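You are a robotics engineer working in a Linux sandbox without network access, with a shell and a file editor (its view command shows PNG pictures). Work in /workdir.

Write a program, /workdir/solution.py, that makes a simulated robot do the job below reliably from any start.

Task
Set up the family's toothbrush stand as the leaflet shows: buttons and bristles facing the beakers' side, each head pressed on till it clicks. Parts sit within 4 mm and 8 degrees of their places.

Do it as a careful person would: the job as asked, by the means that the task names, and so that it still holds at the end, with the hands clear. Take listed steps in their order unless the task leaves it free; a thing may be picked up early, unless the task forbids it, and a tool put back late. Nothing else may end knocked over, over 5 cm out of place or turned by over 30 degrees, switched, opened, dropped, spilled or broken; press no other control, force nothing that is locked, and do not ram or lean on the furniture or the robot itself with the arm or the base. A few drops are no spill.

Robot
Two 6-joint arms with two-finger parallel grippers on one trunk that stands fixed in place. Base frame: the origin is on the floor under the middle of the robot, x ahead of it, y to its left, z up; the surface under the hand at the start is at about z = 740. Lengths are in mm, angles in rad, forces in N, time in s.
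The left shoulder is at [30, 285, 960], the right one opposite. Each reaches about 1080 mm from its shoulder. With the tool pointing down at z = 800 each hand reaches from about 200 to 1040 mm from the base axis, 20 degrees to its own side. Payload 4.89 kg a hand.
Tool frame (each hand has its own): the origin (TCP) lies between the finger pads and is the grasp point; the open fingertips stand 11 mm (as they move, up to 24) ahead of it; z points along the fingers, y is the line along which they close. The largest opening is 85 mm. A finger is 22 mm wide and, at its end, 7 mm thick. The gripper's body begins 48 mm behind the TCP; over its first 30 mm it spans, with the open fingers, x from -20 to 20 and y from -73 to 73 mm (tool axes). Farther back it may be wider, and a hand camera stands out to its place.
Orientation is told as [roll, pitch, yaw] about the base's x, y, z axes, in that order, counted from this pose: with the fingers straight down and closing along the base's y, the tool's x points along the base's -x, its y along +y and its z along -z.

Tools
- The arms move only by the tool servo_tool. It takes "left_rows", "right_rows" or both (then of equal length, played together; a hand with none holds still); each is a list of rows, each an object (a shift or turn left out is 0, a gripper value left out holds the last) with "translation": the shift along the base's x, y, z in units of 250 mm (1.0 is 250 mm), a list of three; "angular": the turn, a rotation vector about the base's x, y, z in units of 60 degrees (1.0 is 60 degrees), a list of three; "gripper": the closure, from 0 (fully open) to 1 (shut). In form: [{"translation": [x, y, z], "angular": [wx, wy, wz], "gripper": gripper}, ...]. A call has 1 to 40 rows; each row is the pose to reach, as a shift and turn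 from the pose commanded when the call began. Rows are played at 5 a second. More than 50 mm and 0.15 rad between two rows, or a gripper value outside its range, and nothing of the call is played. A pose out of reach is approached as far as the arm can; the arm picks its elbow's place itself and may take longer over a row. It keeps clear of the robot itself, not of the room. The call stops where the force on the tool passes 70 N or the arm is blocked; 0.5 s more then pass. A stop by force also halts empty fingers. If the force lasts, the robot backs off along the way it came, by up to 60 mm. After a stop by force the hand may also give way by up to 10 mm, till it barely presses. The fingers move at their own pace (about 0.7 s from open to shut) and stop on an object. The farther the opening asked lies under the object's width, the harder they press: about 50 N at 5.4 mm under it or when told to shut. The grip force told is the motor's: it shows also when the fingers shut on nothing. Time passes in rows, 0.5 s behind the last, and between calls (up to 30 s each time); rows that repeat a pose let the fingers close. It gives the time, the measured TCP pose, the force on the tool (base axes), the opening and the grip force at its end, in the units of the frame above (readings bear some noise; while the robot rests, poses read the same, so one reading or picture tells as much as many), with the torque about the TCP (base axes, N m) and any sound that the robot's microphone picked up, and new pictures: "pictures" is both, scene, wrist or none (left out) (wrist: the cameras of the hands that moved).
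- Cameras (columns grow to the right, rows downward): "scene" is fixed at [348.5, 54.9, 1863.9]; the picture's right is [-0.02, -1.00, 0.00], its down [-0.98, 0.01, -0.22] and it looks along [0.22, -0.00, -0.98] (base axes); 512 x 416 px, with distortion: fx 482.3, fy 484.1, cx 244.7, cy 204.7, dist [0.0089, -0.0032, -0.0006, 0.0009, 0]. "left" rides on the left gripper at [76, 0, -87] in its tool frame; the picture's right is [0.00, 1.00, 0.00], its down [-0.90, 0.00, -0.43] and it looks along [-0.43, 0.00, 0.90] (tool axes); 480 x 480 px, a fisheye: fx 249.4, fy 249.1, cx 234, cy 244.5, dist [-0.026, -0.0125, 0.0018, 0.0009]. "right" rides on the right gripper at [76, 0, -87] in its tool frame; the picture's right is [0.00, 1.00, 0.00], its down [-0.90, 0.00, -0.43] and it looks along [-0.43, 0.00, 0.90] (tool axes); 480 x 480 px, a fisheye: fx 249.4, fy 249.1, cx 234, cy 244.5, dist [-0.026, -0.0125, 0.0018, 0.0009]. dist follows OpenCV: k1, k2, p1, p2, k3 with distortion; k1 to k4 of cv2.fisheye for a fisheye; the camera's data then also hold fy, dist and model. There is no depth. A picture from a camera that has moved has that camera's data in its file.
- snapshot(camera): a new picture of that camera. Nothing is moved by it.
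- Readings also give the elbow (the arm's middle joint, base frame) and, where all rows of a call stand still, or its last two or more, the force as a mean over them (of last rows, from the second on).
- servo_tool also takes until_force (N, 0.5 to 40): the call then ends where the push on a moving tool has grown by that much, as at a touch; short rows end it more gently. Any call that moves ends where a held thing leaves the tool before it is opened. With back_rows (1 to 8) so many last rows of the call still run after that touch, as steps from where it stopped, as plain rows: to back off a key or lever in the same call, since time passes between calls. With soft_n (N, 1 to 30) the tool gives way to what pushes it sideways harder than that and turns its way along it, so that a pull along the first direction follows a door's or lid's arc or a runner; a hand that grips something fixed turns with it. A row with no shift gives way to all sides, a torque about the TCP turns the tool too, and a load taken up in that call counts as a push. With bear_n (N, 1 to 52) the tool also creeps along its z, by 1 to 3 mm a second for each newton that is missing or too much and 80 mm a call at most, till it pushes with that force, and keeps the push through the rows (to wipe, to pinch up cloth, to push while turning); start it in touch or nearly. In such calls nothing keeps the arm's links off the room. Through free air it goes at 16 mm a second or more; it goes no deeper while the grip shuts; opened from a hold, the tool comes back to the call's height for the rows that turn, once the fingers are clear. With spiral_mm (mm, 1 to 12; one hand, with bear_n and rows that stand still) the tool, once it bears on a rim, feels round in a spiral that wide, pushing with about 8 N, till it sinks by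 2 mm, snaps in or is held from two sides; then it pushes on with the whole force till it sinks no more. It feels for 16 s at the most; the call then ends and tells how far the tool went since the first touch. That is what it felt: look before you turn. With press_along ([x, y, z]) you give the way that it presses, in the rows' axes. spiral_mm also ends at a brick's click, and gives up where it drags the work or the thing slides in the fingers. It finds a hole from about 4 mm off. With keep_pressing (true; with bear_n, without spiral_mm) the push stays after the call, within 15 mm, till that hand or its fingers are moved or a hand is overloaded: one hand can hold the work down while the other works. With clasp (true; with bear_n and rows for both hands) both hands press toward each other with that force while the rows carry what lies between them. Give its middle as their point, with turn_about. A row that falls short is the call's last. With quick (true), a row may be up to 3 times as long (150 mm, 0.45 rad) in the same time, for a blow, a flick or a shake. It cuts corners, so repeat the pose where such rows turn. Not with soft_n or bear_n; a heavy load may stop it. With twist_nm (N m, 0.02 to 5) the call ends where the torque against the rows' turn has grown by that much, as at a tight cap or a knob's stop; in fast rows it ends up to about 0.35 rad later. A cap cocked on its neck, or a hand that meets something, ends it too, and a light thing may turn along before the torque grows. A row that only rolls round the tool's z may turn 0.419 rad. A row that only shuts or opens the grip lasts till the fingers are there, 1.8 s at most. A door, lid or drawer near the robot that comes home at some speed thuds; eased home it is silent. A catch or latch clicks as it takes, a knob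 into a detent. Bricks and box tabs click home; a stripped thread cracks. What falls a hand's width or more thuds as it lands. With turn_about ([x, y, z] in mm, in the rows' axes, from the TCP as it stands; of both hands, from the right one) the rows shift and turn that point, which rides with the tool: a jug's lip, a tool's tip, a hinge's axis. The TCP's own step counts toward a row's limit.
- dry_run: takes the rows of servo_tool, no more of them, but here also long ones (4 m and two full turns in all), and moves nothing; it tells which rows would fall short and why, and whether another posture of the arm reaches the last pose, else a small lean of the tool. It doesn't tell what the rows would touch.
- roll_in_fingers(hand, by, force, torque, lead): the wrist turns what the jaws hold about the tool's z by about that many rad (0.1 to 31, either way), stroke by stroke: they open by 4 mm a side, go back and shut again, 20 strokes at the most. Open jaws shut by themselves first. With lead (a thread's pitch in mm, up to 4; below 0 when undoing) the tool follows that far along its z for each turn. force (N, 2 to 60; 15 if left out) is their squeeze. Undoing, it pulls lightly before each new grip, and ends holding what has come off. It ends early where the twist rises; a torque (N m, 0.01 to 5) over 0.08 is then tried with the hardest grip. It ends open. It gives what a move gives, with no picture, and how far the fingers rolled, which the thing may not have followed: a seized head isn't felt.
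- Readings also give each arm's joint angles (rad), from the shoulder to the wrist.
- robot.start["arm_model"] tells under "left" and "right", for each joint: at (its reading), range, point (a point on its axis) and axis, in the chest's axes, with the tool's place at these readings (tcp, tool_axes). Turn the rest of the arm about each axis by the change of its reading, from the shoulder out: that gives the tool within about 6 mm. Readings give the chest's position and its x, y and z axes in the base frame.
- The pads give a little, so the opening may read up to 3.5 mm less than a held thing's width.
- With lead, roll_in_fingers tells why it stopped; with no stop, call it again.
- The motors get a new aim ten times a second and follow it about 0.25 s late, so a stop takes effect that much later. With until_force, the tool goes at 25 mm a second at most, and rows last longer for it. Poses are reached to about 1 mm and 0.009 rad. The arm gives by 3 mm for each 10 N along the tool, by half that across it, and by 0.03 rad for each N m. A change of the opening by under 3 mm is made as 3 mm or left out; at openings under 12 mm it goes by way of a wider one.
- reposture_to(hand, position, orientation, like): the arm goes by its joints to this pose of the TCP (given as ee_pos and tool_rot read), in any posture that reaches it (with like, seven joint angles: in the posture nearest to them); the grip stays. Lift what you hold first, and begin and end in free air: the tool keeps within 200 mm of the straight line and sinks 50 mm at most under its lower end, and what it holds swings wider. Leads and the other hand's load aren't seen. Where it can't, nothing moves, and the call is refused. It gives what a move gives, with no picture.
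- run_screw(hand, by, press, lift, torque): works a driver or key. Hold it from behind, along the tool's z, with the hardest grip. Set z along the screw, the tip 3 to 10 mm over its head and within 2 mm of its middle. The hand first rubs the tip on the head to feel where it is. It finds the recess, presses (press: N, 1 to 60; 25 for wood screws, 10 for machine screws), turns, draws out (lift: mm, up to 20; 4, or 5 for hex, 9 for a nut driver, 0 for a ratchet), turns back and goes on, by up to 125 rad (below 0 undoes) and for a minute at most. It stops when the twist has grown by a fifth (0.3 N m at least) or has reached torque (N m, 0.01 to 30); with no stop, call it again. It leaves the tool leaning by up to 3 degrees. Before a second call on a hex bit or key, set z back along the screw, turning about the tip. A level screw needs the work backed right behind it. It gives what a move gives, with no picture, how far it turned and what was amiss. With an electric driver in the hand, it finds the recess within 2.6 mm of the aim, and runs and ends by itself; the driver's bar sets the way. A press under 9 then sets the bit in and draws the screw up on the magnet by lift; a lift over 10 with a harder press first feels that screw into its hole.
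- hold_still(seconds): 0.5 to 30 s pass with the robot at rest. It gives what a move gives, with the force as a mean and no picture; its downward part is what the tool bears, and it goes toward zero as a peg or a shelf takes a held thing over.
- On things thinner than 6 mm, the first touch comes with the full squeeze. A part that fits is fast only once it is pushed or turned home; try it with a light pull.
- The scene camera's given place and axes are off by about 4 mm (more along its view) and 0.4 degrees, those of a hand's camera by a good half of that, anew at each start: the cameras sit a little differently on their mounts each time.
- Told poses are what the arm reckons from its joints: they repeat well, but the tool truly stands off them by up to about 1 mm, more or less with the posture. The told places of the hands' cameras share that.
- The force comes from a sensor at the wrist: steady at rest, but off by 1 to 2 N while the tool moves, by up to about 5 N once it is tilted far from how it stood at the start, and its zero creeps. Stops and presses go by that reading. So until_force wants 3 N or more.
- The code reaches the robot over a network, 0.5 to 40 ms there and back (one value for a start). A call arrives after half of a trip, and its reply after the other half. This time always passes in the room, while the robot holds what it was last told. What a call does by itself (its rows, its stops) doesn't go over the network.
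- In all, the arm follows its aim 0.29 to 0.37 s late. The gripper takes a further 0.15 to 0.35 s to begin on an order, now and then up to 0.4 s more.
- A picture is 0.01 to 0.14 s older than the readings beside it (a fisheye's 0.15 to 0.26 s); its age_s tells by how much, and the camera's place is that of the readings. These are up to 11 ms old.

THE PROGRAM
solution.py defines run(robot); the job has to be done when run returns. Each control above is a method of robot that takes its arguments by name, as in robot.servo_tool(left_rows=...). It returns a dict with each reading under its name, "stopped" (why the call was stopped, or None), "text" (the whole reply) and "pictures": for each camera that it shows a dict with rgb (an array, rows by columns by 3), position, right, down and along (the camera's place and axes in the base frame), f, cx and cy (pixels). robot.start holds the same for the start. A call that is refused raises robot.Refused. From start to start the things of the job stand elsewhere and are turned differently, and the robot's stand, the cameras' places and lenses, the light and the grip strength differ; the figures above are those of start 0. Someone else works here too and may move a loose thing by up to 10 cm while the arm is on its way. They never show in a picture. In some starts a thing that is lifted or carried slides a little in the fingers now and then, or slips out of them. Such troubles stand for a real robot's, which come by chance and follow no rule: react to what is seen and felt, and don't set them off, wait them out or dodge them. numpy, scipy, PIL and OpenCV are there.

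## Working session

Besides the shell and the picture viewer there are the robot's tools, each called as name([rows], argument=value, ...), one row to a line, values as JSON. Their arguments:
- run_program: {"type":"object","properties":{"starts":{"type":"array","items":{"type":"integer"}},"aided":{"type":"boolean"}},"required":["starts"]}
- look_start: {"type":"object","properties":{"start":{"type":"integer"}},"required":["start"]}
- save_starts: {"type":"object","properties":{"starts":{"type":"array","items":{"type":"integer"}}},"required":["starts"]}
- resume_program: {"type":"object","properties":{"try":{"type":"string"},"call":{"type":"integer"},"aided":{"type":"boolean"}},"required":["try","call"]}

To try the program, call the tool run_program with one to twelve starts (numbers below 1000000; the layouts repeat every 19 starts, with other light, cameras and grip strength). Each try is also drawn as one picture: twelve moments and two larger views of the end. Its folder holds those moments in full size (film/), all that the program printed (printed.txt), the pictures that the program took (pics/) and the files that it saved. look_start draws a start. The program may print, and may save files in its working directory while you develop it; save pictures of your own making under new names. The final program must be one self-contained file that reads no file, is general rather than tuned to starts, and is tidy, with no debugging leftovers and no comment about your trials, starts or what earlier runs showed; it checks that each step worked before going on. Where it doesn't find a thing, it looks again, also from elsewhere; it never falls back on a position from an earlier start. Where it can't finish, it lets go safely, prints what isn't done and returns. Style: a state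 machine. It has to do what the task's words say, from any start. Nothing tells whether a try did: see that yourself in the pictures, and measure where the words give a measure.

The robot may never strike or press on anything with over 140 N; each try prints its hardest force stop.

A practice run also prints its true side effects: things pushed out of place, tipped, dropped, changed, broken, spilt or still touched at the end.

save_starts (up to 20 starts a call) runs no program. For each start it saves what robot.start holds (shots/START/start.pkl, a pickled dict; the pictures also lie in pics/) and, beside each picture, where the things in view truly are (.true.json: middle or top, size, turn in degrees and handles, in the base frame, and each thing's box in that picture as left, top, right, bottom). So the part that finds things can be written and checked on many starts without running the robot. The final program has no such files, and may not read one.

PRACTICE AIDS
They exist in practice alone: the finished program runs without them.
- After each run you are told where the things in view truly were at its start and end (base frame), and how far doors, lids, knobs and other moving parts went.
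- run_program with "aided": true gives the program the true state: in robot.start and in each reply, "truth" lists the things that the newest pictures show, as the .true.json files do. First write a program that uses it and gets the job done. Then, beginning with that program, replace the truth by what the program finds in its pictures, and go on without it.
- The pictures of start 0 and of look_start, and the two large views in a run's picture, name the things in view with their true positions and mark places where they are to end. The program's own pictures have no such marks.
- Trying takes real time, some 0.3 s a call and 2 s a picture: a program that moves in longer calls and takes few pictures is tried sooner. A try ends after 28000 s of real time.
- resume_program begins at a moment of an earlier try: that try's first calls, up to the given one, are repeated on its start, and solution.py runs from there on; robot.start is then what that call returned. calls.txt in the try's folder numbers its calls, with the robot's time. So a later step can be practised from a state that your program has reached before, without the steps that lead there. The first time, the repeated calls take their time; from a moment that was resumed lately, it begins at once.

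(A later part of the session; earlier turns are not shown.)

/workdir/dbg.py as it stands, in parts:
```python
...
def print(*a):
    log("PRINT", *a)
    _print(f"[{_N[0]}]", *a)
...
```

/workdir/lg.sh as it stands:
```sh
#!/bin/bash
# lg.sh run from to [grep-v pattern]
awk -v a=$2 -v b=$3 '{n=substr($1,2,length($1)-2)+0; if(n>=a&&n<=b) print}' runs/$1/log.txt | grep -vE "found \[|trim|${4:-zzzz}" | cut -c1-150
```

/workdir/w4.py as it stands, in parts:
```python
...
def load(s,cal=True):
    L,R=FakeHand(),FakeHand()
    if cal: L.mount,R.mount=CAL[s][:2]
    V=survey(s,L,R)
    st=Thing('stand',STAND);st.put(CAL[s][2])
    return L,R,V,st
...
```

```bash
cd /workdir && ./lg.sh 015_start11 190 260 | cut -c1-200; grep -n "sought" runs/015_start11/log.txt | cut -c1-220
```

```text
[190] TEXT head pan, tilt: [0.168, 0.86]
[190]   push [775.8 258.9 985.5] [ 0.4 -0.1  7.1] 
[191] TEXT head pan, tilt: [0.168, 0.86]
[191]   push [776.3 258.2 985.2] [ 0.3 -0.1 14.2] 
[192] TEXT head pan, tilt: [0.168, 0.86]
[192]   push [776.4 258.3 984.1] [ 0.5 -0.2 19.2] 
[193] TEXT head pan, tilt: [0.168, 0.86]
[193]   push [776.7 258.2 983.2] [ 0.4 -0.1 25.5] 
[194] TEXT head pan, tilt: [0.168, 0.86]
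[194]   push [775.8 258.7 978.1] [ 0.2 -0.4 23.9] heard: snap
[195] TEXT head pan, tilt: [0.168, 0.86]
[196] TEXT head pan, tilt: [0.168, 0.86]
[197] TEXT head pan, tilt: [0.168, 0.86]
[197]   refit head 0.0 -1.1 -0.6 / -0.7 0.2 -0.8 0.53 0.61 0.83 83
[197]   verify -0.1 -1.5 -0.6 / -0.7 0.2 -0.8 (array([0.3]), array([1.])) heard: snap
[197] == cover on the pink handle left 90 0.1 0
[198] TEXT head pan, tilt: [0.168, 0.86]
[199] TEXT head pan, tilt: [0.168, 0.86]
[200] TEXT head pan, tilt: [0.168, 0.86]
[200]   refit cover -0.8 -0.3 -0.0 / 0.0 -0.0 -0.2 0.34 0.93 1.00 99
[201] TEXT head pan, tilt: [0.168, 0.86]
[202] TEXT head pan, tilt: [0.168, 0.86]
[203] TEXT head pan, tilt: [0.168, 0.86]
[203] grip 20.7 19.8 [ 0.2 -0.3  0.5]
[203]   refit cover -0.4 0.4 0.0 / 0.0 -0.0 -0.0 0.51 0.95 1.00 37
[204] TEXT head pan, tilt: [0.168, 0.86]
[205] TEXT head pan, tilt: [0.168, 0.86]
[205] TEXT stopped in row 4 (left hand): the held thing left the tool; the commanded pose is now the measured one
[205] PRINT Carry: the left arm stopped in row 4 (left hand): the held thing left the tool; the commanded pose is now the measured one
[206] TEXT head pan, tilt: [0.168, 0.86]
[207] TEXT head pan, tilt: [0.168, 0.86]
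[208] TEXT head pan, tilt: [0.168, 0.86]
[209] TEXT head pan, tilt: [0.168, 0.86]
[210] TEXT head pan, tilt: [0.168, 0.86]
[211] TEXT head pan, tilt: [0.168, 0.86]
[212] TEXT head pan, tilt: [0.168, 0.86]
[213] TEXT head pan, tilt: [0.168, 0.86]
[214] TEXT head pan, tilt: [0.168, 0.86]
[215] TEXT head pan, tilt: [0.168, 0.86]
[215] sought cover [[0.6, 0.0, 0.8, 775.37], [0.8, 0.0, -0.6, 553.23], [-0.0, 1.0, 0.0, 752.0]]
[215] == cover on the pink handle left 90 0.2 0
[216] TEXT head pan, tilt: [0.168, 0.86]
[217] TEXT head pan, tilt: [0.168, 0.86]
[218] TEXT head pan, tilt: [0.168, 0.86]
[219] TEXT head pan, tilt: [0.168, 0.86]
[219]   refit cover -0.7 0.2 -0.0 / 0.0 -0.0 0.7 0.39 0.87 1.00 100
[220] TEXT head pan, tilt: [0.168, 0.86]
[221] TEXT head pan, tilt: [0.168, 0.86]
[222] TEXT head pan, tilt: [0.168, 0.86]
[222] grip 20.7 20.1 [0.3 0.2 0.1]
[222]   refit cover 0.3 0.3 -0.0 / 0.0 -0.0 0.1 0.69 0.89 1.00 38
[223] TEXT head pan, tilt: [0.168, 0.86]
[224] TEXT head pan, tilt: [0.168, 0.86]
[224]   slide 2.0 0.66 0.15
[224]   refit stand -0.3 0.5 -0.6 / -0.0 -0.0 0.0 0.69 0.85 0.94 481
[224]   refit head 0.2 -0.3 -0.0 / 0.0 0.0 0.2 0.65 0.68 0.90 73
[224]   miss 0.3 0.6 67.6 / 0.3 -0.1 -0.3
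[225] TEXT head pan, tilt: [0.168, 0.86]
[226] TEXT head pan, tilt: [0.168, 0.86]
[226]   slide 2.0 0.65 0.19
[226]   refit stand -0.0 -0.1 -0.3 / 0.0 -0.0 -0.0 0.84 0.88 0.95 521
[226]   refit head -0.2 0.1 0.0 / 0.0 -0.0 0.0 0.69 0.73 0.88 58
[226]   miss -0.5 -0.4 30.4 / -0.2 -0.1 -0.3
[227] TEXT head pan, tilt: [0.168, 0.86]
[228] TEXT head pan, tilt: [0.168, 0.86]
[229] TEXT head pan, tilt: [0.168, 0.86]
[229]   insert [0 0] True 0.6 of 25.5 [ 0.3 -0.3  1.2]
[230] TEXT head pan, tilt: [0.168, 0.86]
[231] TEXT head pan, tilt: [0.168, 0.86]
[231]   refit cover -0.2 -0.6 0.2 / -0.7 -0.1 0.5 0.58 0.94 1.00 99
[231]   verify -0.2 -0.8 0.2 / -0.7 -0.1 0.5 (array([0.8]), array([0.6])) 
[231] == cover on the blue handle left 90 0.2 0
[232] TEXT head pan, tilt: [0.168, 0.86]
[233] TEXT head pan, tilt: [0.168, 0.86]
[234] TEXT head pan, tilt: [0.168, 0.86]
[234]   refit cover -1.0 -0.6 -0.0 / 0.0 0.0 1.9 0.60 0.89 1.00 99
[235] TEXT head pan, tilt: [0.168, 0.86]
[236] TEXT head pan, tilt: [0.168, 0.86]
[237] TEXT head pan, tilt: [0.168, 0.86]
[237] grip 20.7 20.3 [ 0.1 -0.4  0.3]
[237]   refit cover 0.2 0.3 0.0 / 0.0 -0.0 -0.3 0.79 0.87 1.00 38
[238] TEXT head pan, tilt: [0.168, 0.86]
[239] TEXT head pan, tilt: [0.168, 0.86]
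[239]   slide -4.5 0.79 0.28
[239]   refit stand -0.5 -0.1 0.2 / -0.0 -0.0 -0.0 0.82 0.89 0.99 311
[239]   refit head 0.6 -0.1 0.0 / 0.0 -0.0 -0.2 0.39 0.56 0.73 82
[239]   miss 0.3 -0.4 66.9 / 0.0 -0.2 0.4
[240] TEXT head pan, tilt: [0.168, 0.86]
[241] TEXT head pan, tilt: [0.168, 0.86]
[241]   slide 2.0 0.71 0.14
[241]   refit stand 0.3 0.1 0.2 / 0.0 -0.0 -0.0 0.82 0.90 0.98 295
[241]   refit head 0.1 -0.2 0.0 / 0.0 0.0 -0.0 0.64 0.63 0.86 82
[241]   miss 0.5 -0.2 30.5 / 0.0 -0.2 -0.1
[242] TEXT head pan, tilt: [0.168, 0.86]
[243] TEXT head pan, tilt: [0.168, 0.86]
[244] TEXT head pan, tilt: [0.168, 0.86]
[244]   insert [0 0] True 0.3 of 25.5 [0.6 0.  0.2]
[245] TEXT head pan, tilt: [0.168, 0.86]
[246] TEXT head pan, tilt: [0.168, 0.86]
[246]   refit cover -0.5 -0.0 -0.2 / 0.1 -0.0 0.1 0.49 0.95 1.00 99
[246]   verify -0.5 -0.0 -0.2 / 0.1 -0.0 0.1 (array([0.8]), array([0.5])) 
[247] TEXT head pan, tilt: [0.168, 0.86]
[248] TEXT head pan, tilt: [0.168, 0.86]
[249] TEXT head pan, tilt: [0.168, 0.86]
[250] TEXT head pan, tilt: [0.168, 0.86]
[251] TEXT head pan, tilt: [0.168, 0.86]
[252] TEXT head pan, tilt: [0.168, 0.86]
[253] TEXT head pan, tilt: [0.168, 0.86]
[254] TEXT head pan, tilt: [0.168, 0.86]
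[255] TEXT head pan, tilt: [0.168, 0.86]
[256] TEXT head pan, tilt: [0.168, 0.86]
[257] TEXT head pan, tilt: [0.168, 0.86]
[258] TEXT head pan, tilt: [0.168, 0.86]
[259] TEXT head pan, tilt: [0.168, 0.86]
[260] TEXT head pan, tilt: [0.168, 0.86]
407:[215] sought cover [[0.6, 0.0, 0.8, 775.37], [0.8, 0.0, -0.6, 553.23], [-0.0, 1.0, 0.0, 752.0]]
```

```bash
cd /workdir && cat src/vision.py
```

```text
# ---------------------------------------------------------------- pictures

# colour: (hue, hue tolerance in degrees, saturation where it begins and where it is sure)
HUES = {"pink": (-14, 16, 0.14, 0.3), "red": (3, 10, 0.35, 0.55), "wood": (36, 12, 0.14, 0.26),
        "yellow": (50, 14, 0.25, 0.45), "green": (130, 26, 0.12, 0.26), "teal": (180, 15, 0.25, 0.45),
        "blue": (212, 16, 0.22, 0.4), "bristle": (216, 22, 0.12, 0.3), "purple": (274, 24, 0.15, 0.3)}


class View:
    """One picture of a hand camera: its geometry, and its colours measured against the table's grey."""

    def __init__(self, picture, hand):
        told = np.eye(4)
        told[:3, :3] = Rotation.from_matrix(np.array([picture[k] for k in ("right", "down", "along")]).T).as_matrix()
        told[:3, 3] = picture["position"]
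        self.hand = hand
        self.tool = told @ inverse(CAMERA_MOUNT)
        self.focal = np.array([picture["f"], picture.get("fy", picture["f"])])
        self.centre = np.array([picture["cx"], picture["cy"]])
        self.lens = np.r_[np.array(picture["dist"])[3::-1], 1.0]
        self.open = self._open_pixels(picture["rgb"], hand.gap)
        self.rgb = np.ascontiguousarray(picture["rgb"])
        self.grey = self._table_grey(self.rgb)
        self._maps = {}

    @property
    def camera(self):
        return self.tool @ self.hand.mount

    @property
    def eye(self):
        return self.camera[:3, 3]

    def project(self, points):
        camera = self.camera
        q = (points - camera[:3, 3]) @ camera[:3, :3]
        off = np.hypot(q[..., 0], q[..., 1]) + 1e-9
        angle = np.minimum(np.arctan2(off, q[..., 2]), 1.6)
        return q[..., :2] * (angle * np.polyval(self.lens, angle ** 2) / off)[..., None] * self.focal + self.centre

    def on_level(self, pixels, z):
        """Where the pixels' rays meet the level z."""
        q = (np.asarray(pixels, float) - self.centre) / self.focal
        angle = bent = norm(q) + 1e-9
        for _ in range(6):
            angle = bent / np.polyval(self.lens, angle ** 2)
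        ray = np.concatenate([q * (np.sin(angle) / bent)[..., None], np.cos(angle)[..., None]], -1)
        ray = ray @ self.camera[:3, :3].T
        return self.eye + ray * ((z - self.eye[2]) / np.minimum(ray[..., 2], -1e-3))[..., None]

    @staticmethod
    def sample(image, pixels):
        flat = np.asarray(pixels, np.float32).reshape(-1, 2)
        rows = np.resize(flat, (len(flat) // 1024 + 1, 1024, 2))
        values = cv2.remap(image, rows, None, cv2.INTER_LINEAR).reshape((-1,) + image.shape[2:])
        return values[:len(flat)].reshape(pixels.shape[:-1] + image.shape[2:])

    def shows(self, colour, pixels):
        return self.sample(self.map(colour), pixels) / np.float32(255)

    def is_open(self, pixels):
        return self.sample(self.open, pixels) == 255

    def _open_pixels(self, rgb, gap):
        """255 where the picture shows the room: inside the lens' circle and beside the gripper."""
        mask = np.zeros(rgb.shape[:2], np.uint8)
        cv2.circle(mask, (rgb.shape[1] // 2, rgb.shape[0] // 2), int(self.focal[0]), 255, -1)
        for a, b, thick, wide in hand_bars(gap) + [((-42, -100), (42, -100), 22, 34)]:
            a, b = np.array(a), np.array(b)
            along = unit(b - a) * thick
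            across = np.array([-along[1], along[0]])
            stops = np.linspace(a - along, b + along, 4)
            for ends in zip(stops, stops[1:]):
                corners = [(x, *(end + side * across)) for end in ends for side in (1, -1) for x in (wide, 0, -wide)]
                pixels = self.project(apply(self.tool, corners))
                cv2.fillConvexPoly(mask, cv2.convexHull(np.round(pixels).astype(np.int32)), 0)
        return cv2.erode(mask, np.ones((5, 5), np.uint8), borderValue=0)

    def without(self, thing, held):
        """The same view with the thing that the hand holds blanked out."""
        if thing is None:
            return self
        view = copy.copy(self)
        view.open = self.open.copy()
        for _, piece in thing.pieces:
            hull = cv2.convexHull(np.round(self.project(apply(self.tool @ held, piece.reshape(-1, 3)))).astype(np.int32))
            cv2.fillConvexPoly(view.open, hull, 0)
            cv2.polylines(view.open, [hull], True, 0, 5)
        return view

    def _table_grey(self, rgb):
        v, u = np.mgrid[2:rgb.shape[0]:4, 2:rgb.shape[1]:4]
        spots = self.on_level(np.stack([u, v], -1), TABLE)
        usable = self.open[v, u] > 0
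        near = usable & (np.abs(spots[..., 0] - 760) < 300) & (np.abs(spots[..., 1] - 50) < 620)
        colours = rgb[v, u][near if near.sum() > 600 else usable].astype(float) + 1
        dull = colours[colours.min(1) > 0.7 * colours.max(1)]
        level = dull.mean(1)
        dark = np.percentile(level, 20)
        return np.median(dull[(level > 0.8 * dark) & (level < 1.45 * dark)], 0).astype(np.float32)

    def map(self, colour):
        """How much each pixel is of that colour, from 0 to 255."""
        if colour not in self._maps:
            self._maps[colour] = (255 * self._measure(colour)).astype(np.uint8)
        return self._maps[colour]

    def _measure(self, colour):
        smooth = cv2.GaussianBlur(self.rgb / self.grey, (0, 0), 1.2 if colour == "glass" else 0.6)
        hue, saturation, value = cv2.split(cv2.cvtColor(smooth, cv2.COLOR_RGB2HSV))
        grey = ramp(saturation, 0.27, 0.17)
        if colour == "white":
            return grey * ramp(value, 1.3, 1.75)
        if colour == "pale":
            return grey * ramp(value, 1.05, 1.45)
        if colour == "bright":
            return grey * ramp(value, 1.55, 1.85)
        if colour == "table":
            return ramp(saturation, 0.22, 0.14) * ramp(value, 1.55, 1.3) * ramp(value, 0.35, 0.5)
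        if colour == "glass":
            tint = (smooth[..., 2] + 0.5 * smooth[..., 1] - 1.5 * smooth[..., 0]) / (value + 0.05)
            return ramp(tint, 0.04, 0.14) * ramp(saturation, 0.42, 0.3) * ramp(np.abs(wrap(hue - 203, 360)), 55, 35)
        middle, tolerance, weak, strong = HUES[colour]
        in_hue = ramp(np.abs(wrap(hue - middle, 360)), 1.5 * tolerance, tolerance)
        return in_hue * ramp(saturation, weak, strong) * ramp(value, 0.15, 0.3)

    def sees(self, points, blocks=(), margin=1.0):
        return self.is_open(self.project(points)) & ~hidden_by(blocks, self.eye, points, margin)


# ---------------------------------------------------------------- fitting a thing's edges

def silhouette(thing, T, view):
    """Points along the edges that the view should show: (colour, points, outward directions) for each piece."""
    eye = apply(inverse(T), view.eye)
    ahead = unit(thing.shape.middle - eye)
    right = unit(np.cross(ahead, [0.3, 0.5, 0.8]))
    axes = np.array([right, np.cross(ahead, right), ahead]).T

    def flat(points):
        q = (points - eye) @ axes
        return (100 * q[:, :2] / q[:, 2:]).astype(np.float32)

    def along(loop, spacing):
        steps = np.roll(loop, -1, 0) - loop
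        ends = np.cumsum(norm(steps))
        marks = np.arange(spacing / 2, ends[-1], spacing)
        k = np.searchsorted(ends, marks)
        return loop[k] + steps[k] - unit(steps[k]) * (ends[k] - marks)[:, None], unit(steps[k])

    spacing = max(norm(thing.shape.middle - eye) / 110, 1.0)
    corners = [piece.reshape(-1, 3) for _, piece in thing.pieces]
    loops = [c[cv2.convexHull(flat(c), returnPoints=False)[:, 0]] for c in corners]
    edges = []
    for (colour, _), loop in zip(thing.pieces, loops):
        points, tangents = along(loop, spacing)
        outward = unit(np.cross(tangents, points - eye))
        outward *= np.sign(np.sum(outward * (points - loop.mean(0)), 1))[:, None]
        keep = points[:, 2] > thing.shape.shaded
        for (other_colour, _), other in zip(thing.pieces, loops):
            if other is not loop and (other_colour == colour or norm(other.mean(0) - eye) < norm(loop.mean(0) - eye)):
                border = flat(other)
                keep &= [cv2.pointPolygonTest(border, tuple(q), False) < 0 for q in flat(points + outward).tolist()]
        edges.append((colour, points[keep], outward[keep]))
    for colour, frame, size in thing.shape.marks:
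        if unit(eye - frame[:3, 3]) @ frame[:3, 2] > 0.25:
            points, tangents = along(apply(frame, np.c_[outline(*size), np.zeros(32)]), spacing * 0.7)
            outward = unit(np.cross(tangents, points - eye))
            outward *= np.sign(np.sum(outward * (points - frame[:3, 3]), 1))[:, None]
            edges.append((colour, points, -outward if colour == "hole" else outward))
    return [(colour, apply(T, points), outward @ T[:3, :3].T) for colour, points, outward in edges]


def find_edges(view, colour, pixels, normals, reach):
    """How far along each normal the colour ends (pixels), and whether such an edge is there."""
    steps = np.arange(-reach - 3, reach + 3.01, 0.5)
    lines = pixels[:, None] + normals[:, None] * steps[:, None]
    rgb = view.sample(view.rgb, lines) / view.grey
    if colour in ("white", "hole", "button"):
        signal = 2 * np.log(rgb.min(-1) + 0.3)
        fall = signal[:, 4:-8] - signal[:, 8:-4]
        if colour != "button":
            fall *= view.shows("pale", lines)[:, 2:-10]
    else:
        signal = rgb @ [-12, 4, 8] if colour == "glass" else view.shows(colour, lines)
        fall = signal[:, 3:-9] - signal[:, 9:-3]
        change = norm(rgb[:, 4:-8] - rgb[:, 8:-4])
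        fall = fall * (0.6 + 0.4 * change / (change.max(1, keepdims=True) + 1e-6))
        contrast = change / (norm(rgb[:, 6:-6]) + 0.3)
        fall = np.maximum(fall, 0.55 * contrast / (contrast + 0.06))
    best = np.argmax(fall * (1 - 0.4 * (steps[6:-6] / reach) ** 2), 1)
    rows = np.arange(len(best))
    window = rgb[rows[:, None], best[:, None] + np.arange(2, 11)]
    inside, outside = window[:, :2].mean(1), window[:, -2:].mean(1)
    step = inside - outside
    share = np.einsum("kij,kj->ki", window[:, 2:-2] - outside[:, None], step) / (np.sum(step ** 2, 1)[:, None] + 1e-6)
    offset = steps[best + 6] - 1.25 + 0.5 * np.clip(share, -0.1, 1.1).sum(1)
    return offset, (fall[rows, best] > 0.3) & view.is_open(pixels + normals * offset[:, None])


def measure_edges(thing, T, view, blocks, reach):
    """For the visible edge points: where they are, pixels moved for each mm, the edge's offset, and if it was found."""
    out = []
    for colour, points, outward in silhouette(thing, T, view):
        seen = view.sees(points, blocks)
        if seen.any():
            points, outward = points[seen], outward[seen]
            pixels = view.project(points)
            slopes = view.project(points[:, None] + 0.1 * np.eye(3)) - pixels[:, None]
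            normals = unit(np.einsum("kij,ki->kj", np.linalg.pinv(slopes).transpose(0, 2, 1), outward))
            out.append((points, 10 * np.einsum("kij,kj->ki", slopes, normals),
                        *find_edges(view, colour, pixels, normals, reach)))
    if not out:
        return np.zeros((0, 3)), np.zeros((0, 3)), np.zeros(0), np.zeros(0, bool)
    return [np.concatenate(column) for column in zip(*out)]


def motion_rows(points, slopes, frame):
    """Pixels that each edge moves for a shift along, and a turn about, the frame's axes."""
    return np.c_[slopes @ frame[:3, :3], np.cross(points - frame[:3, 3], slopes) @ frame[:3, :3]]


def nudge(frame, step):
    return frame @ pose(*step[:3]) @ turn(*step[3:6]) @ inverse(frame)


def robust_step(rows, offsets, spread, so_far, scale):
    """Least squares with outliers played down and a prior that holds the sum of steps near zero."""
    step = np.zeros(len(spread))
    for width in (4 * scale, 2 * scale, scale, scale):
        weights = 1 / (1 + ((offsets - rows @ step) / width) ** 2) / 0.6 ** 2
        normal = rows.T @ (rows * weights[:, None]) + np.diag(spread ** -2.0)
        step = np.linalg.solve(normal, rows.T @ (weights * offsets) - so_far / spread ** 2)
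    return step


ON_TABLE = (8, 8, 1e-3, 1e-5, 1e-5, 0.3)


@dataclass
class Fit:
    pose: np.ndarray
    share: float        # of the edge points in view, those that lie on an edge of the picture
    count: int
    closeness: float = 0.0      # like share, but each point counts by how near it lies

    @property
    def good(self):
        return self.share > 0.5 and self.count >= 12


def fit(thing, T, views, blocks=(), spread=ON_TABLE, reach=5.0, frame=None):
    """Moves the pose till the thing's edges lie on the pictures'; spread is the leeway along and about the frame's axes."""
    spread = np.r_[spread, 0.25]
    total = np.zeros(7)
    frame = pose(*apply(T, thing.shape.middle)) if frame is None else frame
    for radius in [reach] * 2 + [r for r in (6.0, 3.0) if r < reach] + [1.5] * 2:
        now = nudge(frame, total) @ T
        points, slopes, offsets, found = map(np.concatenate, zip(*[
            measure_edges(thing, now, view, blocks, radius) for view in views]))
        rows = np.c_[motion_rows(points, slopes, frame), np.ones(len(points))]
        offsets = offsets - total[6]
        step = robust_step(rows[found], offsets[found], spread, total, max(0.4, radius / 5))
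        total += step
    misses = np.where(found, np.abs(offsets - rows @ step), np.inf)
    on_edge, expected = int(np.sum(misses < 0.9)), max(len(found), 1)
    return Fit(nudge(frame, total) @ T, on_edge / expected, on_edge, np.sum(1 / (1 + (misses / 0.5) ** 2)) / expected)


def refit(thing, T, view, blocks, spread, frame, gain, starts=()):
    """Like fit, also from the given other poses, but T stands unless another pose does better by the gain."""
    kept = fit(thing, T, [view], blocks, np.full(6, 1e-6), 1.5)
    best = fit(thing, T, [view], blocks, spread, 4, frame)
    others = [fit(thing, start, [view], blocks, spread, 4, start @ inverse(T) @ frame) for start in starts]
    best = max([best] + others, key=lambda result: result.closeness - 0.04 * (result is not best))
    log("  refit", thing.name, brief(inverse(frame) @ best.pose @ inverse(T) @ frame), f"{kept.closeness:.2f} {best.closeness:.2f} {best.share:.2f}", best.count)  # dbg
    return best if best.good and best.closeness > kept.closeness + gain else kept


def slide_of(thing, T, view, blocks):
    """The rise (below 0: the drop) that best explains a held thing's edges, and how much better than none it does."""
    rises = np.arange(-18, 6.1, 0.5)
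    scores = []
    for rise in rises:
        _, slopes, offsets, found = measure_edges(thing, shifted(T, UP * rise), view, blocks, 1.5)
        weights = np.clip(np.abs(slopes @ UP) - 0.15, 0, 1)
        scores.append(np.sum(weights * found / (1 + (offsets / 0.6) ** 2)) / (weights.sum() + 3))
    scores = np.array(scores)
    moved = scores * (np.abs(rises) >= 2)
    log("  slide", rises[moved.argmax()], f"{scores[np.abs(rises) <= 1].max():.2f} {moved.max():.2f}")  # dbg
    return rises[moved.argmax()], moved.max() - scores[np.abs(rises) <= 1].max()


def calibrate(hand, stand, views, blocks):
    """Finds how the hand's camera truly sits, from views of the stand with the hand turned differently."""
    T, mount = stand.pose, hand.mount
    spread = np.array([8, 8, 1e-3, 1e-5, 1e-5, 0.1, 4, 4, 4, 0.01, 0.01, 0.01, 0.25])
    total = np.zeros(13)
    for radius in (6, 6, 4, 2.5, 1.5, 1.5):
        rows, offsets, expected = [], [], 0
        for view in views:
            points, slopes, offset, found = measure_edges(stand, nudge(T, total) @ T, view, blocks, radius)
            rows.append(np.c_[motion_rows(points, slopes, T), -motion_rows(points, slopes, view.camera),
                              np.ones(len(points))][found])
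            offsets.append(offset[found] - total[12])
            expected += len(points)
        rows, offsets = np.vstack(rows), np.concatenate(offsets)
        step = robust_step(rows, offsets, spread, total, max(0.4, radius / 5))
        total += step
        hand.mount = nudge(mount, total[6:]) @ mount
    on_edge = int(np.sum(np.abs(offsets - rows @ step) < 0.9))
    return Fit(nudge(T, total) @ T, on_edge / max(expected, 1), on_edge)


# ---------------------------------------------------------------- looking for a thing

def probes(thing):
    """Points (colour, inside, outside) that should, and should not, show each of the thing's colours."""
    shape = thing.shape
    groups = {}
    for colour, piece in thing.pieces:
        rings = np.concatenate([np.linspace(a, b, int(norm(b.mean(0) - a.mean(0)) / 14) + 2)[:-1] + (b - a) / 50
                                for a, b in zip(piece, piece[1:])] + [piece[-1:]])[:, ::4]
        if shape in (STAND, RACK):
            half = piece[-1].max(0)
            grid = np.array(list(itertools.product(np.linspace(-1, 1, 21), np.linspace(-1, 1, 7 if shape is STAND else 2))))
            inside = np.c_[grid * (half[:2] - 6), np.full(len(grid), half[2])]
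            rim = np.linspace(-1, 1, 9)
            rim = np.array([(a, b) for side in (1, -1) for t in rim for a, b in ((side, t), (t, side))])
            inside = np.vstack([inside, np.c_[rim * (half[:2] - 6), np.full(len(rim), half[2])]])
            outside = np.c_[rim * (half[:2] + 10), np.full(len(rim), half[2] / 2)]
            for _, frame, size in shape.marks:
                inside = inside[(np.abs(inside[:, :2] - frame[:2, 3]) > np.add(size[:2], 2)).any(1)]
                if 14 < size[0] < 30:
                    outside = np.vstack([outside, apply(frame, np.c_[outline(*size, 8) / 2, np.zeros(8)])])
        else:
            middle = piece.mean((0, 1))
            inside = (middle + (rings - middle) * 0.75).reshape(-1, 3)
            outside = (rings + 7 * unit(rings - rings.mean(1, keepdims=True))).reshape(-1, 3)
        groups.setdefault(colour, []).append((inside, outside))
    return [(colour, *map(np.vstack, zip(*group))) for colour, group in groups.items()]


def support(thing, poses, views, blocks=()):
    """For each pose: how well the pictures bear it out (about 0.5 where right), and in how many views' worth."""
    poses = np.asarray(poses)
    groups = probes(thing)
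    score, amount = np.zeros(len(poses)), np.zeros(len(poses))
    for colour, inside, outside in groups:
        points = apply(poses, np.vstack([inside, outside]))
        sums = np.zeros((2, 2, len(poses)))
        for view in views:
            pixels = view.project(points)
            seen = view.is_open(pixels) & ~hidden_by(blocks, view.eye, points)
            for k, values in enumerate((seen * view.shows(colour, pixels), seen)):
                sums[k] += values[:, :len(inside)].mean(1), values[:, len(inside):].mean(1)
        means = sums[0] / (sums[1] + 0.05)
        score += (means[0] - means[1]) / len(groups)
        amount += sums[1, 0] / len(groups)
    return score, amount


def grid_round(T, middle, reach, count, turns):
    """Poses near T on the table: shifted on a grid and turned about the upright through the middle."""
    x, y, _ = apply(T, middle)
    steps = np.linspace(-reach, reach, count)
    return np.array([pose(x + dx, y + dy, 0, a) @ pose(-x, -y) @ T for dx in steps for dy in steps for a in turns])


def front_votes(thing, poses, views, blocks):
    """For each pose of a handle or a head: how well the pictures show its button or its bristles there."""
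    if thing.shape is HEAD:
        spots = [apply(FACE, [x, y, z]) for x, y in outline(4, 4, 4, 4) for z in (6, 10)]
    else:
        spots = [apply(frame, [0, y * size[1], 0]) for _, frame, size in HANDLE.marks for y in (-0.6, 0, 0.6)]
    poses = np.asarray(poses)
    points = apply(poses, spots)
    votes = np.zeros(len(poses))
    for view in views:
        facing = -np.sum(unit(view.eye - points[:, 0]) * poses[:, :3, 1], 1)
        weights = view.sees(points, blocks) * (200 / norm(view.eye - points)) ** 2
        if thing.shape is HEAD:
            votes += (weights * view.shows("bristle", view.project(points))).mean(1)
        else:
            rgb = view.sample(view.rgb, view.project(points)) / view.grey
            whiteness = ramp(rgb.min(-1), 1.1, 1.6) * ramp(rgb.min(-1) / (rgb.max(-1) + 1e-3), 0.55, 0.75)
            votes += (weights * (whiteness - 0.04)).mean(1) * ramp(facing, 0.15, 0.5)
    return votes


def face_forward(thing, T, views, blocks):
    """Turns a handle or a head about its axis till its front lies where the pictures show it."""
    poses = np.array([T @ pose(yaw=a) for a in np.arange(0, 360, 5) * DEG])
    votes = front_votes(thing, poses, views, blocks)
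    return poses[sum(np.roll(votes, k) * (4 - abs(k)) for k in range(-3, 4)).argmax()]


def search(thing, views, blocks, allowed, rests=(np.eye(4),)):
    """The best place on the table for the thing, from the pictures' blobs of its colour: (fit, support) or None."""
    shape = thing.shape
    colour, piece = max(thing.pieces, key=lambda entry: entry[0] != "pale")
    middle = piece.mean((0, 1))
    size = np.sort(np.ptp(piece.reshape(-1, 3), axis=0))
    guesses = []
    for rest in rests:
        upright = rest[2, 2] > 0.9
        period = 2 * np.pi / (max(shape.symmetry, 1) if upright else 1)
        turns = [0.0] if upright and shape in (RING, BEAKER, HANDLE) else np.arange(0, period, 15 * DEG)
        lift = apply(rest, middle)
        spots = []
        for view in views:
            _, _, stats, centres = cv2.connectedComponentsWithStats((view.map(colour) & view.open) >> 7)
            found = view.on_level(centres[1:], TABLE + lift[2])
            area = stats[1:, cv2.CC_STAT_AREA] * (norm(found - view.eye) / view.focal[0]) ** 2
            keep = (area > 0.15 * size[0] * size[1]) & (area < 3 * size[1] * size[2]) & allowed(found)
            spots += list(found[keep & ~hidden_by(blocks, view.eye, found)])
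        for _, spot in {tuple(np.round(s[:2] / 6)): s for s in spots}.items():
            poses = np.array([pose(spot[0], spot[1], TABLE, a) @ pose(-lift[0], -lift[1]) @ rest for a in turns])
            score, _ = support(thing, poses, views)
            guesses.append((score.max(), poses[score.argmax()], rest, len(turns) > 1))
    best = None
    tried = []
    for _, T, rest, turnable in sorted(guesses, key=lambda guess: -guess[0]):
        spot = apply(T, shape.middle)
        if len(tried) >= 3 + len(rests) or any(norm(spot - s) < 20 and abs(T[2, 3] - z) < 0.5 for s, z in tried):
            continue
        tried.append((spot, T[2, 3]))
        for reach in [r for r in (36, 14) if r < 0.2 * size[2]] + [8, 3]:
            poses = grid_round(T, middle, reach, 5, np.array([-1, 0, 1]) * min(reach, 10) * 0.6 * DEG if turnable else [0])
            T = poses[support(thing, poses, views, blocks)[0].argmax()]
        variants = [T, T @ pose(yaw=np.pi)] if shape is STAND else [T]
        if shape is COVER and T[2, 2] > 0.9:
            variants = [T @ pose(yaw=a * DEG) for a in (0, 45, 90, 135)]
        if shape is HANDLE and T[2, 2] > 0.9:
            variants = [face_forward(thing, fit(thing, T @ pose(yaw=a), views, blocks, (8, 8, *[1e-5] * 4), 4).pose,
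                                     views, blocks) for a in (0, 90 * DEG)]
        elif shape is HANDLE:
            rolls = [fit(thing, T @ inverse(rest) @ other, views, blocks, reach=4).pose
                     for other in rests if other[2, 2] < 0.9 and abs(other[2, 3] - rest[2, 3]) < 5]
            variants = [rolls[front_votes(thing, rolls, views, blocks).argmax()]]
        for start in variants:
            result = fit(thing, start, views, blocks, reach=4)
            (score,), (amount,) = support(thing, [result.pose], views, blocks)
            merit = score / 3 + result.closeness
            if score > 0.22 and amount > 0.45 and result.share > 0.35 and (best is None or merit > best[1]):
                best = result, merit
    return best


# ---------------------------------------------------------------- the room

CELL = 4.0
CELLS = np.stack(np.meshgrid(np.arange(200, 1420, CELL), np.arange(-900, 900, CELL), [TABLE], indexing="ij"), -1)[:, :, 0]


def from_above(views, colour, height=0.0, blocks=()):
    """A level over the table: how much each cell is of the colour, on average over the views that see it."""
    cells = CELLS + UP * height
    seen = np.array([view.sees(cells, blocks) for view in views])
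    shown = np.array([view.shows(colour, view.project(cells)) for view in views]) * seen
    return (shown.sum(0) + 0.05) / (seen.sum(0) + 0.1)


def best_match(image, pattern, reach, yaws):
    """The pose on the table at which the image best fits pattern(x, y), a weight for each spot."""
    steps = np.arange(-reach, reach + 1, CELL)
    grid = np.stack(np.meshgrid(steps, steps, indexing="ij"), -1)
    matches = []
    for yaw in yaws:
        local = grid @ pose(yaw=yaw)[:2, :2]
        weights = pattern(local[..., 0], local[..., 1]).astype(np.float32)
        score = cv2.filter2D(image.astype(np.float32), -1, weights, borderType=cv2.BORDER_CONSTANT)
        cell = np.unravel_index(score.argmax(), score.shape)
        matches.append((score[cell] / np.abs(weights).sum(), pose(*CELLS[cell], yaw)))
    return max(matches, key=lambda match: match[0])


def table_pattern(x, y):
    beyond = np.maximum(np.abs(x) - TABLE_HALF[0], np.abs(y) - TABLE_HALF[1])
    return -np.clip(beyond / CELL, -1, 1) * (np.abs(beyond) < 24)


def leaflet_pattern(x, y):
    beyond = np.maximum(np.abs(x) - 210, -y)
    return np.clip(beyond / CELL, -1, 1) * (beyond < 30) * (y < 70) * np.where(beyond < 0, 0.5, 1)


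class Room:
    """The table with the walls and the shelf round it, the leaflet, and whatever else stands on the table."""

    def __init__(self, views):
        self.bare = from_above(views, "table") - 0.5
        self.sureness, self.table = best_match(self.bare, table_pattern, 720, np.arange(-8, 8.1, 0.5) * DEG)
        depth, width = TABLE_HALF
        self.walls = [block(100, 2000, -TABLE, 2000, 0, self.table @ pose(x=depth + 100)),
                      block(2000, 100, -TABLE, 2000, 0, self.table @ pose(y=-width - WALL_GAP - 100)),
                      block(SHELF_DEPTH, 2000, SHELF_HEIGHT, 2000, 0, self.table @ pose(x=depth))]
        self.leaflet = Thing("leaflet", LEAFLET)
        self.clutter = []

    def on_table(self, points, margin=5.0):
        return (np.abs(apply(inverse(self.table), points)[..., :2]) < TABLE_HALF - margin).all(-1)

    def find_leaflet(self, views, blocks):
        image = self.bare * self.on_table(CELLS) * (block_distance(blocks, CELLS) > 15)
        score, T = best_match(image, leaflet_pattern, 280, np.arange(-135, -44, 1.5) * DEG)
        if score > 0.2:
            self.leaflet.put(fit(self.leaflet, T, views, blocks, (8, 8, 1e-3, 1e-5, 1e-5, 0.03)).pose)

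    def find_clutter(self, views, blocks):
        """Puts a tall block over each bright patch that hides the table and is none of the known things."""
        bright = (from_above(views, "bright", 70, self.blocks) > 0.5) & (self.bare < -0.1)
        patches = bright & self.on_table(CELLS, 30) & (block_distance(blocks, CELLS) > 25)
        count, labels = cv2.connectedComponents(cv2.dilate(patches.astype(np.uint8), np.ones((5, 5), np.uint8)))
        for label in range(1, count):
            cells = CELLS[(labels == label) & patches]
            if len(cells) * CELL ** 2 > 500:
                (x, y), size, angle = cv2.minAreaRect(cells[:, :2].astype(np.float32))
                self.clutter.append(block(*(np.array(size) / 2 + 35), 0, 200, 20, pose(x, y, TABLE, angle * DEG)))

    @property
    def blocks(self):
        return self.clutter + (self.leaflet.blocks() if self.leaflet.found else [])
```

View /workdir/runs/015_start10/film.png

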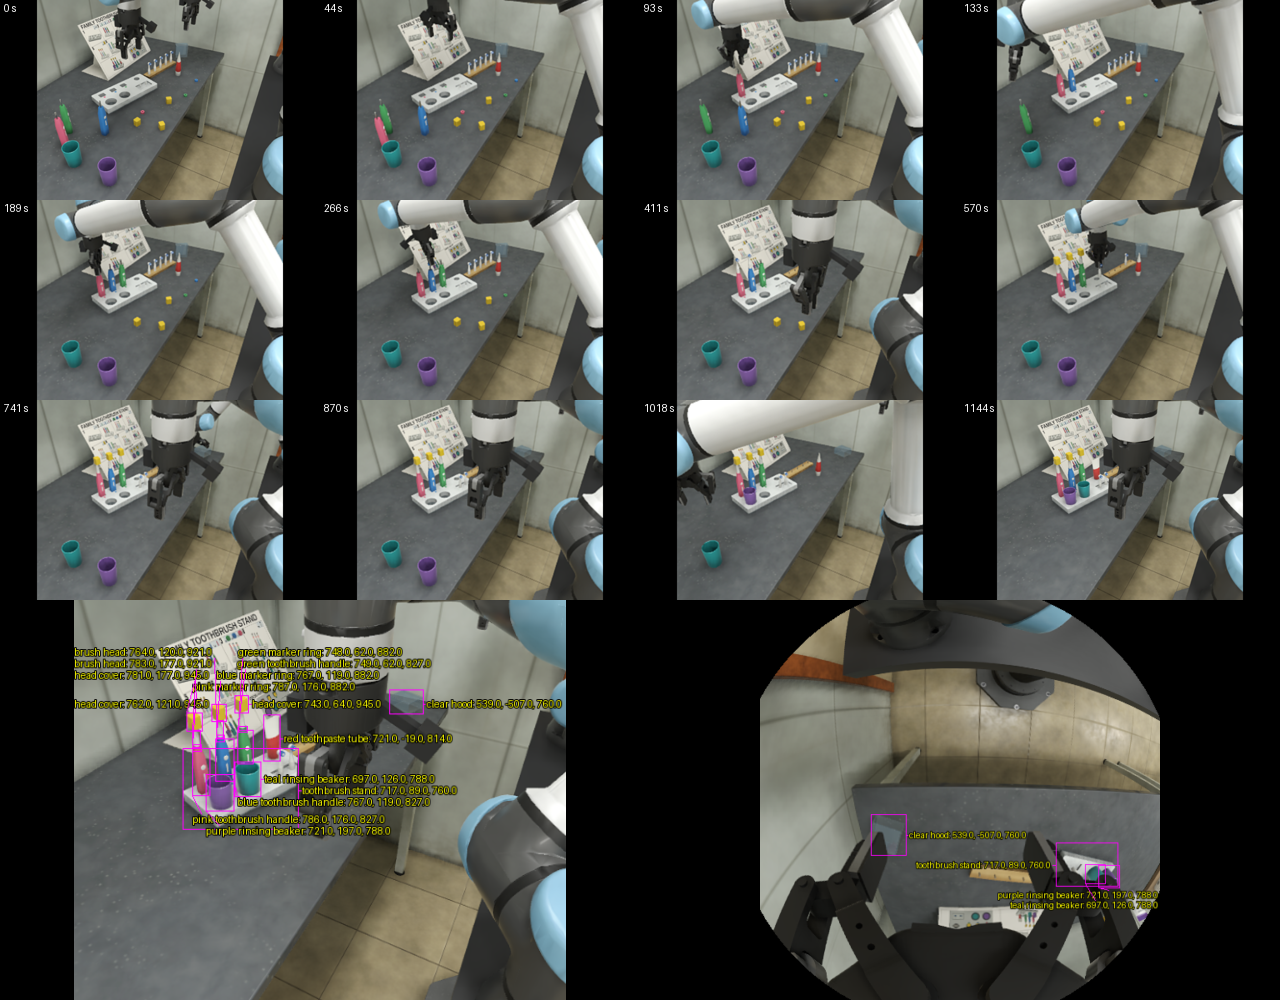

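```bash
cd /workdir && cat dbg.py exp.py dev.py; echo ----; cat p3.py; echo ----; cat kv.py; cat build.py
```

```text
import pickle, time as _time
_N = [0, 0.0]
_KEPT = []
np.set_printoptions(precision=1, suppress=True, linewidth=250)
_LOG = open("log.txt", "w")
_print = print
def log(*a):
    _print(f"[{_N[0]}]", *a, file=_LOG, flush=True)
def print(*a):
    log("PRINT", *a)
    _print(f"[{_N[0]}]", *a)
def brief(T):
    return " ".join(f"{v:.1f}" for v in T[:3, 3]) + " / " + " ".join(f"{v:.1f}" for v in Rotation.from_matrix(T[:3, :3]).as_rotvec() / DEG)
_SH = dict(STAND=STAND, RACK=RACK, HANDLE=HANDLE, RING=RING, HEAD=HEAD, COVER=COVER, HOOD=HOOD, BEAKER=BEAKER, TUBE=TUBE)
def _shape(t):
    return next((k for k, v in _SH.items() if v is t.shape), None)
def keep(view, thing, before, after, scene):
    h = view.hand
    _KEPT.append(dict(call=_N[0], eye=(view.tool @ CAMERA_MOUNT)[:3, 3], hand=h.name, gap=h.gap, mount=h.mount, name=thing.name, shape=_shape(thing), colour=thing.colour,
                      before=before, after=after, load=h.load and (_shape(h.load), h.load.colour, h.held), own=thing is h.load,
                      things=[(t.name, _shape(t), t.colour, t.pose, t is thing) for t in scene.known], room=scene.room.blocks))
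class _Counted:
    def __init__(s, r):
        s.r, s.start, s.Refused = r, r.start, r.Refused
    def __getattr__(s, k):
        def f(**kw):
            _N[0] += 1
            o = getattr(s.r, k)(**kw)
            _N[1] = o.get("t", _N[1])
            for l in o["text"].splitlines():
                if not l.startswith(("left", "right", "chest", "t:", "pic", "heard: snap")) and "as was asked" not in l and "pics/" not in l:
                    log("TEXT", l[:300])
            return o
        return f
_run = run
def run(robot):
    try:
        _run(_Counted(robot))
    finally:
        log("t", _N[1], "cpu", round(_time.process_time()))
        pickle.dump(_KEPT, open("kept.pkl", "wb"))
import sys
parts=[open(f'/workdir/src/{m}.py').read() for m in ('geometry','vision','planning','motion','job')]
open('/workdir/solution.py','w').write('\n\n'.join(parts)+'\n\n'+open(sys.argv[1]).read()+'\n\n'+open('/workdir/dbg.py').read())
"""load the src modules into one namespace for offline tests"""
import json,glob,pickle,time,sys,os
log=print
for _m in ('geometry','vision','planning','motion','job','machine'):
    if os.path.exists(f'/workdir/src/{_m}.py'): exec(compile(open(f'/workdir/src/{_m}.py').read(),f'src/{_m}.py','exec'))
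from mont import mont
from tr import truth
np.set_printoptions(precision=2,suppress=True,linewidth=200)
class FakeHand:
    def __init__(s,gap=85): s.gap=gap;s.mount=CAMERA_MOUNT.copy()
def pic(f):
    f=f.replace('.png','');p=json.load(open(f+'.json'));p['rgb']=cv2.imread(f+'.png')[...,::-1].copy();return p
def view(f,hand,gap=85):
    hand.gap=gap;v=View(pic(f),hand);v.raw=cv2.imread(f.replace('.png','')+'.png');v.file=f;return v
def overlay(v,items,s=4,crop=None,blocks=(),reach=2,size=60):
    """items: (thing,T); green = edge found within .9px, red = not"""
    im=cv2.resize(v.raw,None,fx=s,fy=s,interpolation=cv2.INTER_CUBIC)
    for t,T in items:
        P,_,off,ok=measure_edges(t,T,v,blocks,reach)
        for q,o,k in zip(v.project(P),off,ok):
            cv2.circle(im,tuple(np.round((q+.5)*s-.5).astype(int).tolist()),1,(0,255,0) if k and abs(o)<.9 else (0,0,255),-1)
    if crop is not None:
        c=np.clip(v.project(np.array(crop,float)),size,480-size).astype(int);im=im[(c[1]-size)*s:(c[1]+size)*s,(c[0]-size)*s:(c[0]+size)*s]
    return im
def sdir(s): return f'runs/{"010" if s<12 else "011"}_start{s}'
----
from p1 import *
sc=scene(13)
for st in sc.steps[:-1]:
    th=sc.candidates(st)[0];th.put(st.goal,st.base);st.thing=th
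st=sc.steps[-1];th=sc.candidates(st)[0];print(st.goal[:3,3],th.pose[:3,3])
for h,d in ((92,16),(112,12),(124,10)):
  for side in (1,-1):
    for az in (0,90,180,270):
        o=[]
        for t in range(-60,61,5):
            g=Grip((az,),h,d,12 if az%180==0 else 46,5);T=st.goal@g.grasp(az*DEG,t*DEG)
            tools=np.array([shifted(T,UP*k) for k in (0,14,28)]);a=Posture(side,tools)
            c=clearance(side,tools,hand_balls(round(g.release)),sc.obstacles(side,PARK[-side],th)).min()
            if a.stretch.max()<830 and c>-12: o.append(f'{t}:{a.stretch.max():.0f}/{c:.0f}/{a.roll[0]:.1f}')
        if o:print(h,side,az,' '.join(o))
----
"""kv.py run call[:name] ... : overlays of kept fits"""
from dev import *
SH=dict(STAND=STAND,RACK=RACK,HANDLE=HANDLE,RING=RING,HEAD=HEAD,COVER=COVER,HOOD=HOOD,BEAKER=BEAKER,TUBE=TUBE)
def brief(T): return " ".join(f"{v:.1f}" for v in T[:3,3])+" / "+" ".join(f"{v:.1f}" for v in Rotation.from_matrix(T[:3,:3]).as_rotvec()/DEG)
def kept(run): return pickle.load(open(f'runs/{run}/kept.pkl','rb'))
def rec(run,k):
    h=FakeHand();h.mount=k['mount'];h.name=k['hand']
    fs=sorted(glob.glob(f"runs/{run}/pics/*_{k['hand']}.png"),key=lambda f:int(os.path.basename(f).split('_')[0]))
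    num=lambda f:int(os.path.basename(f).split('_')[0])
    fs=[f for f in fs if k['call']<=num(f)<=k['call']*1.35+10]
    if 'eye' in k: f=min(fs,key=lambda f:norm(np.array(json.load(open(f[:-3]+'json'))['position'])-k['eye'])+1e-5*num(f))
    else:
        t=Thing('',SH[k['shape']],k['colour'])
        def sc(f):
            _,_,o,ok=measure_edges(t,k['after'],view(f,h,k['gap']),[],1.5);return (ok/(1+(o/.4)**2)).sum()
        f=max([f for f in fs if abs(num(f)-k["call"]*1.13)<14],key=sc)
    v=view(f,h,k['gap']);h.load=None
    if k['load']:
        h.load=Thing('load',SH[k['load'][0]],k['load'][1]);h.held=k['load'][2]
        if not k['own']: raw=v.raw;v=v.without(h.load,h.held)
    t=Thing(k['name'],SH[k['shape']],k['colour'])
    blocks=list(k['room'])+[b for n,s,c,T,me in k['things'] if not me for b in Thing(n,SH[s],c,T).blocks()]
    return v,t,blocks
OFF=0
if __name__=='__main__':
    run=sys.argv[1];K=kept(run);ims=[];size=int(os.environ.get('SZ',70));s=int(os.environ.get('S',3))
    for a in sys.argv[2:]:
        c,_,n=a.partition(':')
        ks=[k for k in K if k['call']==int(c) and n in k['name']]
        v,t,b=rec(run,ks[0]);mid=apply(ks[0]['after'],t.shape.middle)
        im=overlay(v,[],s,mid,size=size) if os.environ.get('RAW') else None
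        if im is not None: ims.append(im)
        im=overlay(v,[(t,ks[0]['after'])],s,mid,b,1.5,size);cv2.putText(im,a,(4,14),0,.5,(255,255,255));ims.append(im)
    mont(ims,int(os.environ.get('C',3)),'v/a.png')
"""build.py [final]: concatenate src into solution.py; without 'final' the debug lines stay in"""
import sys,re
final='final' in sys.argv
parts=[open(f'/workdir/src/{m}.py').read().strip('\n') for m in ('geometry','vision','planning','motion','job','machine')]
s='\n\n\n'.join(parts)+'\n'
if final:
    s=''.join(l for l in s.splitlines(True) if not l.rstrip().endswith('# dbg'))
else:
    s+='\n\n'+open('/workdir/dbg.py').read()
open('/workdir/solution.py','w').write(s)
compile(s,'solution.py','exec');print(len(s.splitlines()),'lines')
```

```bash
cd /workdir && for s in 10 11 12 14 15 16 17 18; do echo "== $s"; grep -h "slide\|insert\|verify\|PRINT\|  tip\|== " runs/015_start$s/log.txt | awk '
/== /{name=$0}
/slide/{ if ($5-$4>0.12) print "SLIDE", name, "|", $0}
/insert/{ if ($0 !~ /\[0 0\] True -?[012]\./ && name !~ /head (on|[12])/) print "INS", name, "|", $0; else if ($0 !~ /\[0 0\] True/) print "INS", name, "|", $0}
/PRINT/{print}' | cut -c1-170; done; python - <<'E'
import json
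t=json.load(open('/workdir/shots/0/pics/000_scene.true.json')) if __import__('os').path.exists('/workdir/shots/0/pics/000_scene.true.json') else None
print(str(t)[:900])
E
```

```text
== 10
[80] PRINT Approach: the blue ring is not where it was
SLIDE [90] == blue ring left 0 1.0 10 | [99]   slide 2.0 0.41 0.58
[290] PRINT Approach: the tube is not where it was
[338] PRINT Carry: the right arm stopped in row 6 (right hand): the held thing left the tool; the commanded pose is now the measured one
[355] PRINT Grasp: the fingers don't hold the hood as they should
[373] PRINT Grasp: the fingers don't hold the hood as they should
[391] PRINT Grasp: the fingers don't hold the hood as they should
[410] PRINT Grasp: the fingers don't hold the hood as they should
[428] PRINT Grasp: the fingers don't hold the hood as they should
[472] PRINT Approach: the tube is not where it was
[506] PRINT Not done: hood
== 11
SLIDE [46] == green handle left 90 3.2 20 | [54]   slide -2.5 0.22 0.62
SLIDE [46] == green handle left 90 3.2 20 | [56]   slide -2.5 0.16 0.53
[205] PRINT Carry: the left arm stopped in row 4 (left hand): the held thing left the tool; the commanded pose is now the measured one
SLIDE [323] == spare head 2 left 90 2.4 0 | [331]   slide -7.5 0.25 0.45
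SLIDE [323] == spare head 2 left 90 2.4 0 | [333]   slide -7.5 0.24 0.41
[424] PRINT Not done: cover on the green handle
== 12
INS [195] == cover on the pink handle left 90 0.1 0 | [208]   insert [0 0] True 13.3 of 25.5 [-0.5 -0.2  0.9]
[385] PRINT The toothbrush stand is set up.
== 14
SLIDE [46] == green handle left 90 3.9 20 | [54]   slide -3.5 0.14 0.58
SLIDE [46] == green handle left 90 3.9 20 | [56]   slide -3.5 0.14 0.57
[372] PRINT The toothbrush stand is set up.
== 15
INS [227] == cover on the green handle left 90 2.4 10 | [239]   insert [0 0] True 24.5 of 25.5 [ 0.5 -0.3  0.9]
INS [227] == cover on the green handle left 90 2.4 10 | [243]   insert [1.1 0.6] True 0.0 of 25.5 [-0.5  0.   1.4]
[375] PRINT The toothbrush stand is set up.
== 16
[375] PRINT The toothbrush stand is set up.
== 17
INS [224] == cover on the green handle left 90 0.2 0 | [237]   insert [0 0] True 13.0 of 25.5 [-0.7  0.5  0.2]
SLIDE [224] == cover on the green handle left 90 0.2 0 | [244]   slide -2.5 0.25 0.76
SLIDE [224] == cover on the green handle left 90 0.2 0 | [246]   slide -3.5 0.14 0.84
[411] PRINT The toothbrush stand is set up.
== 18
INS [229] == cover on the green handle left 90 0.2 0 | [242]   insert [0 0] True 12.5 of 25.5 [0.8 0.2 0.9]
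[258] PRINT Approach: the tube is not where it was
[403] PRINT The toothbrush stand is set up.
{'time_s': 0.0, 'things': [{'name': 'toothbrush stand', 'centre': [612.0, 58.0, 760.0], 'size': [290.0, 136.0, 41.0], 'yaw': 129.0, 'tilt': 0, 'foot_top_z': [740.0, 781.0], 'box': [181, 133, 311, 254]}, {'name': 'pink toothbrush handle', 'centre': [751.0, 493.0, 819.0], 'size': [28.0, 24.0, 159.0], 'yaw': -99.0, 'tilt': 0, 'foot_top_z': [740.0, 899.0], 'box': [39, 116, 65, 132]}, {'name': 'pink marker ring', 'centre': [734.0, -137.0, 744.0], 'size': [16.0, 16.0, 9.0], 'yaw': 141.0, 'tilt': 0, 'foot_top_z': [740.0, 749.0], 'box': [321, 140, 329, 148]}, {'name': 'head cover', 'centre': [547.0, 361.0, 753.0], 'size': [21.0, 24.0, 27.0], 'yaw': 25.0, 'tilt': 0, 'foot_top_z': [740.0, 767.0], 'box': [109, 216, 124, 229]}, {'name': 'blue toothbrush handle', 'centre': [784.0, 321.0, 819.0], 'size': [28.0, 24.0, 159.0], 'yaw': -64.0, 'tilt': 0, 'foot_top_z': [740.0, 899.0], 'box': [120, 100, 139,
```

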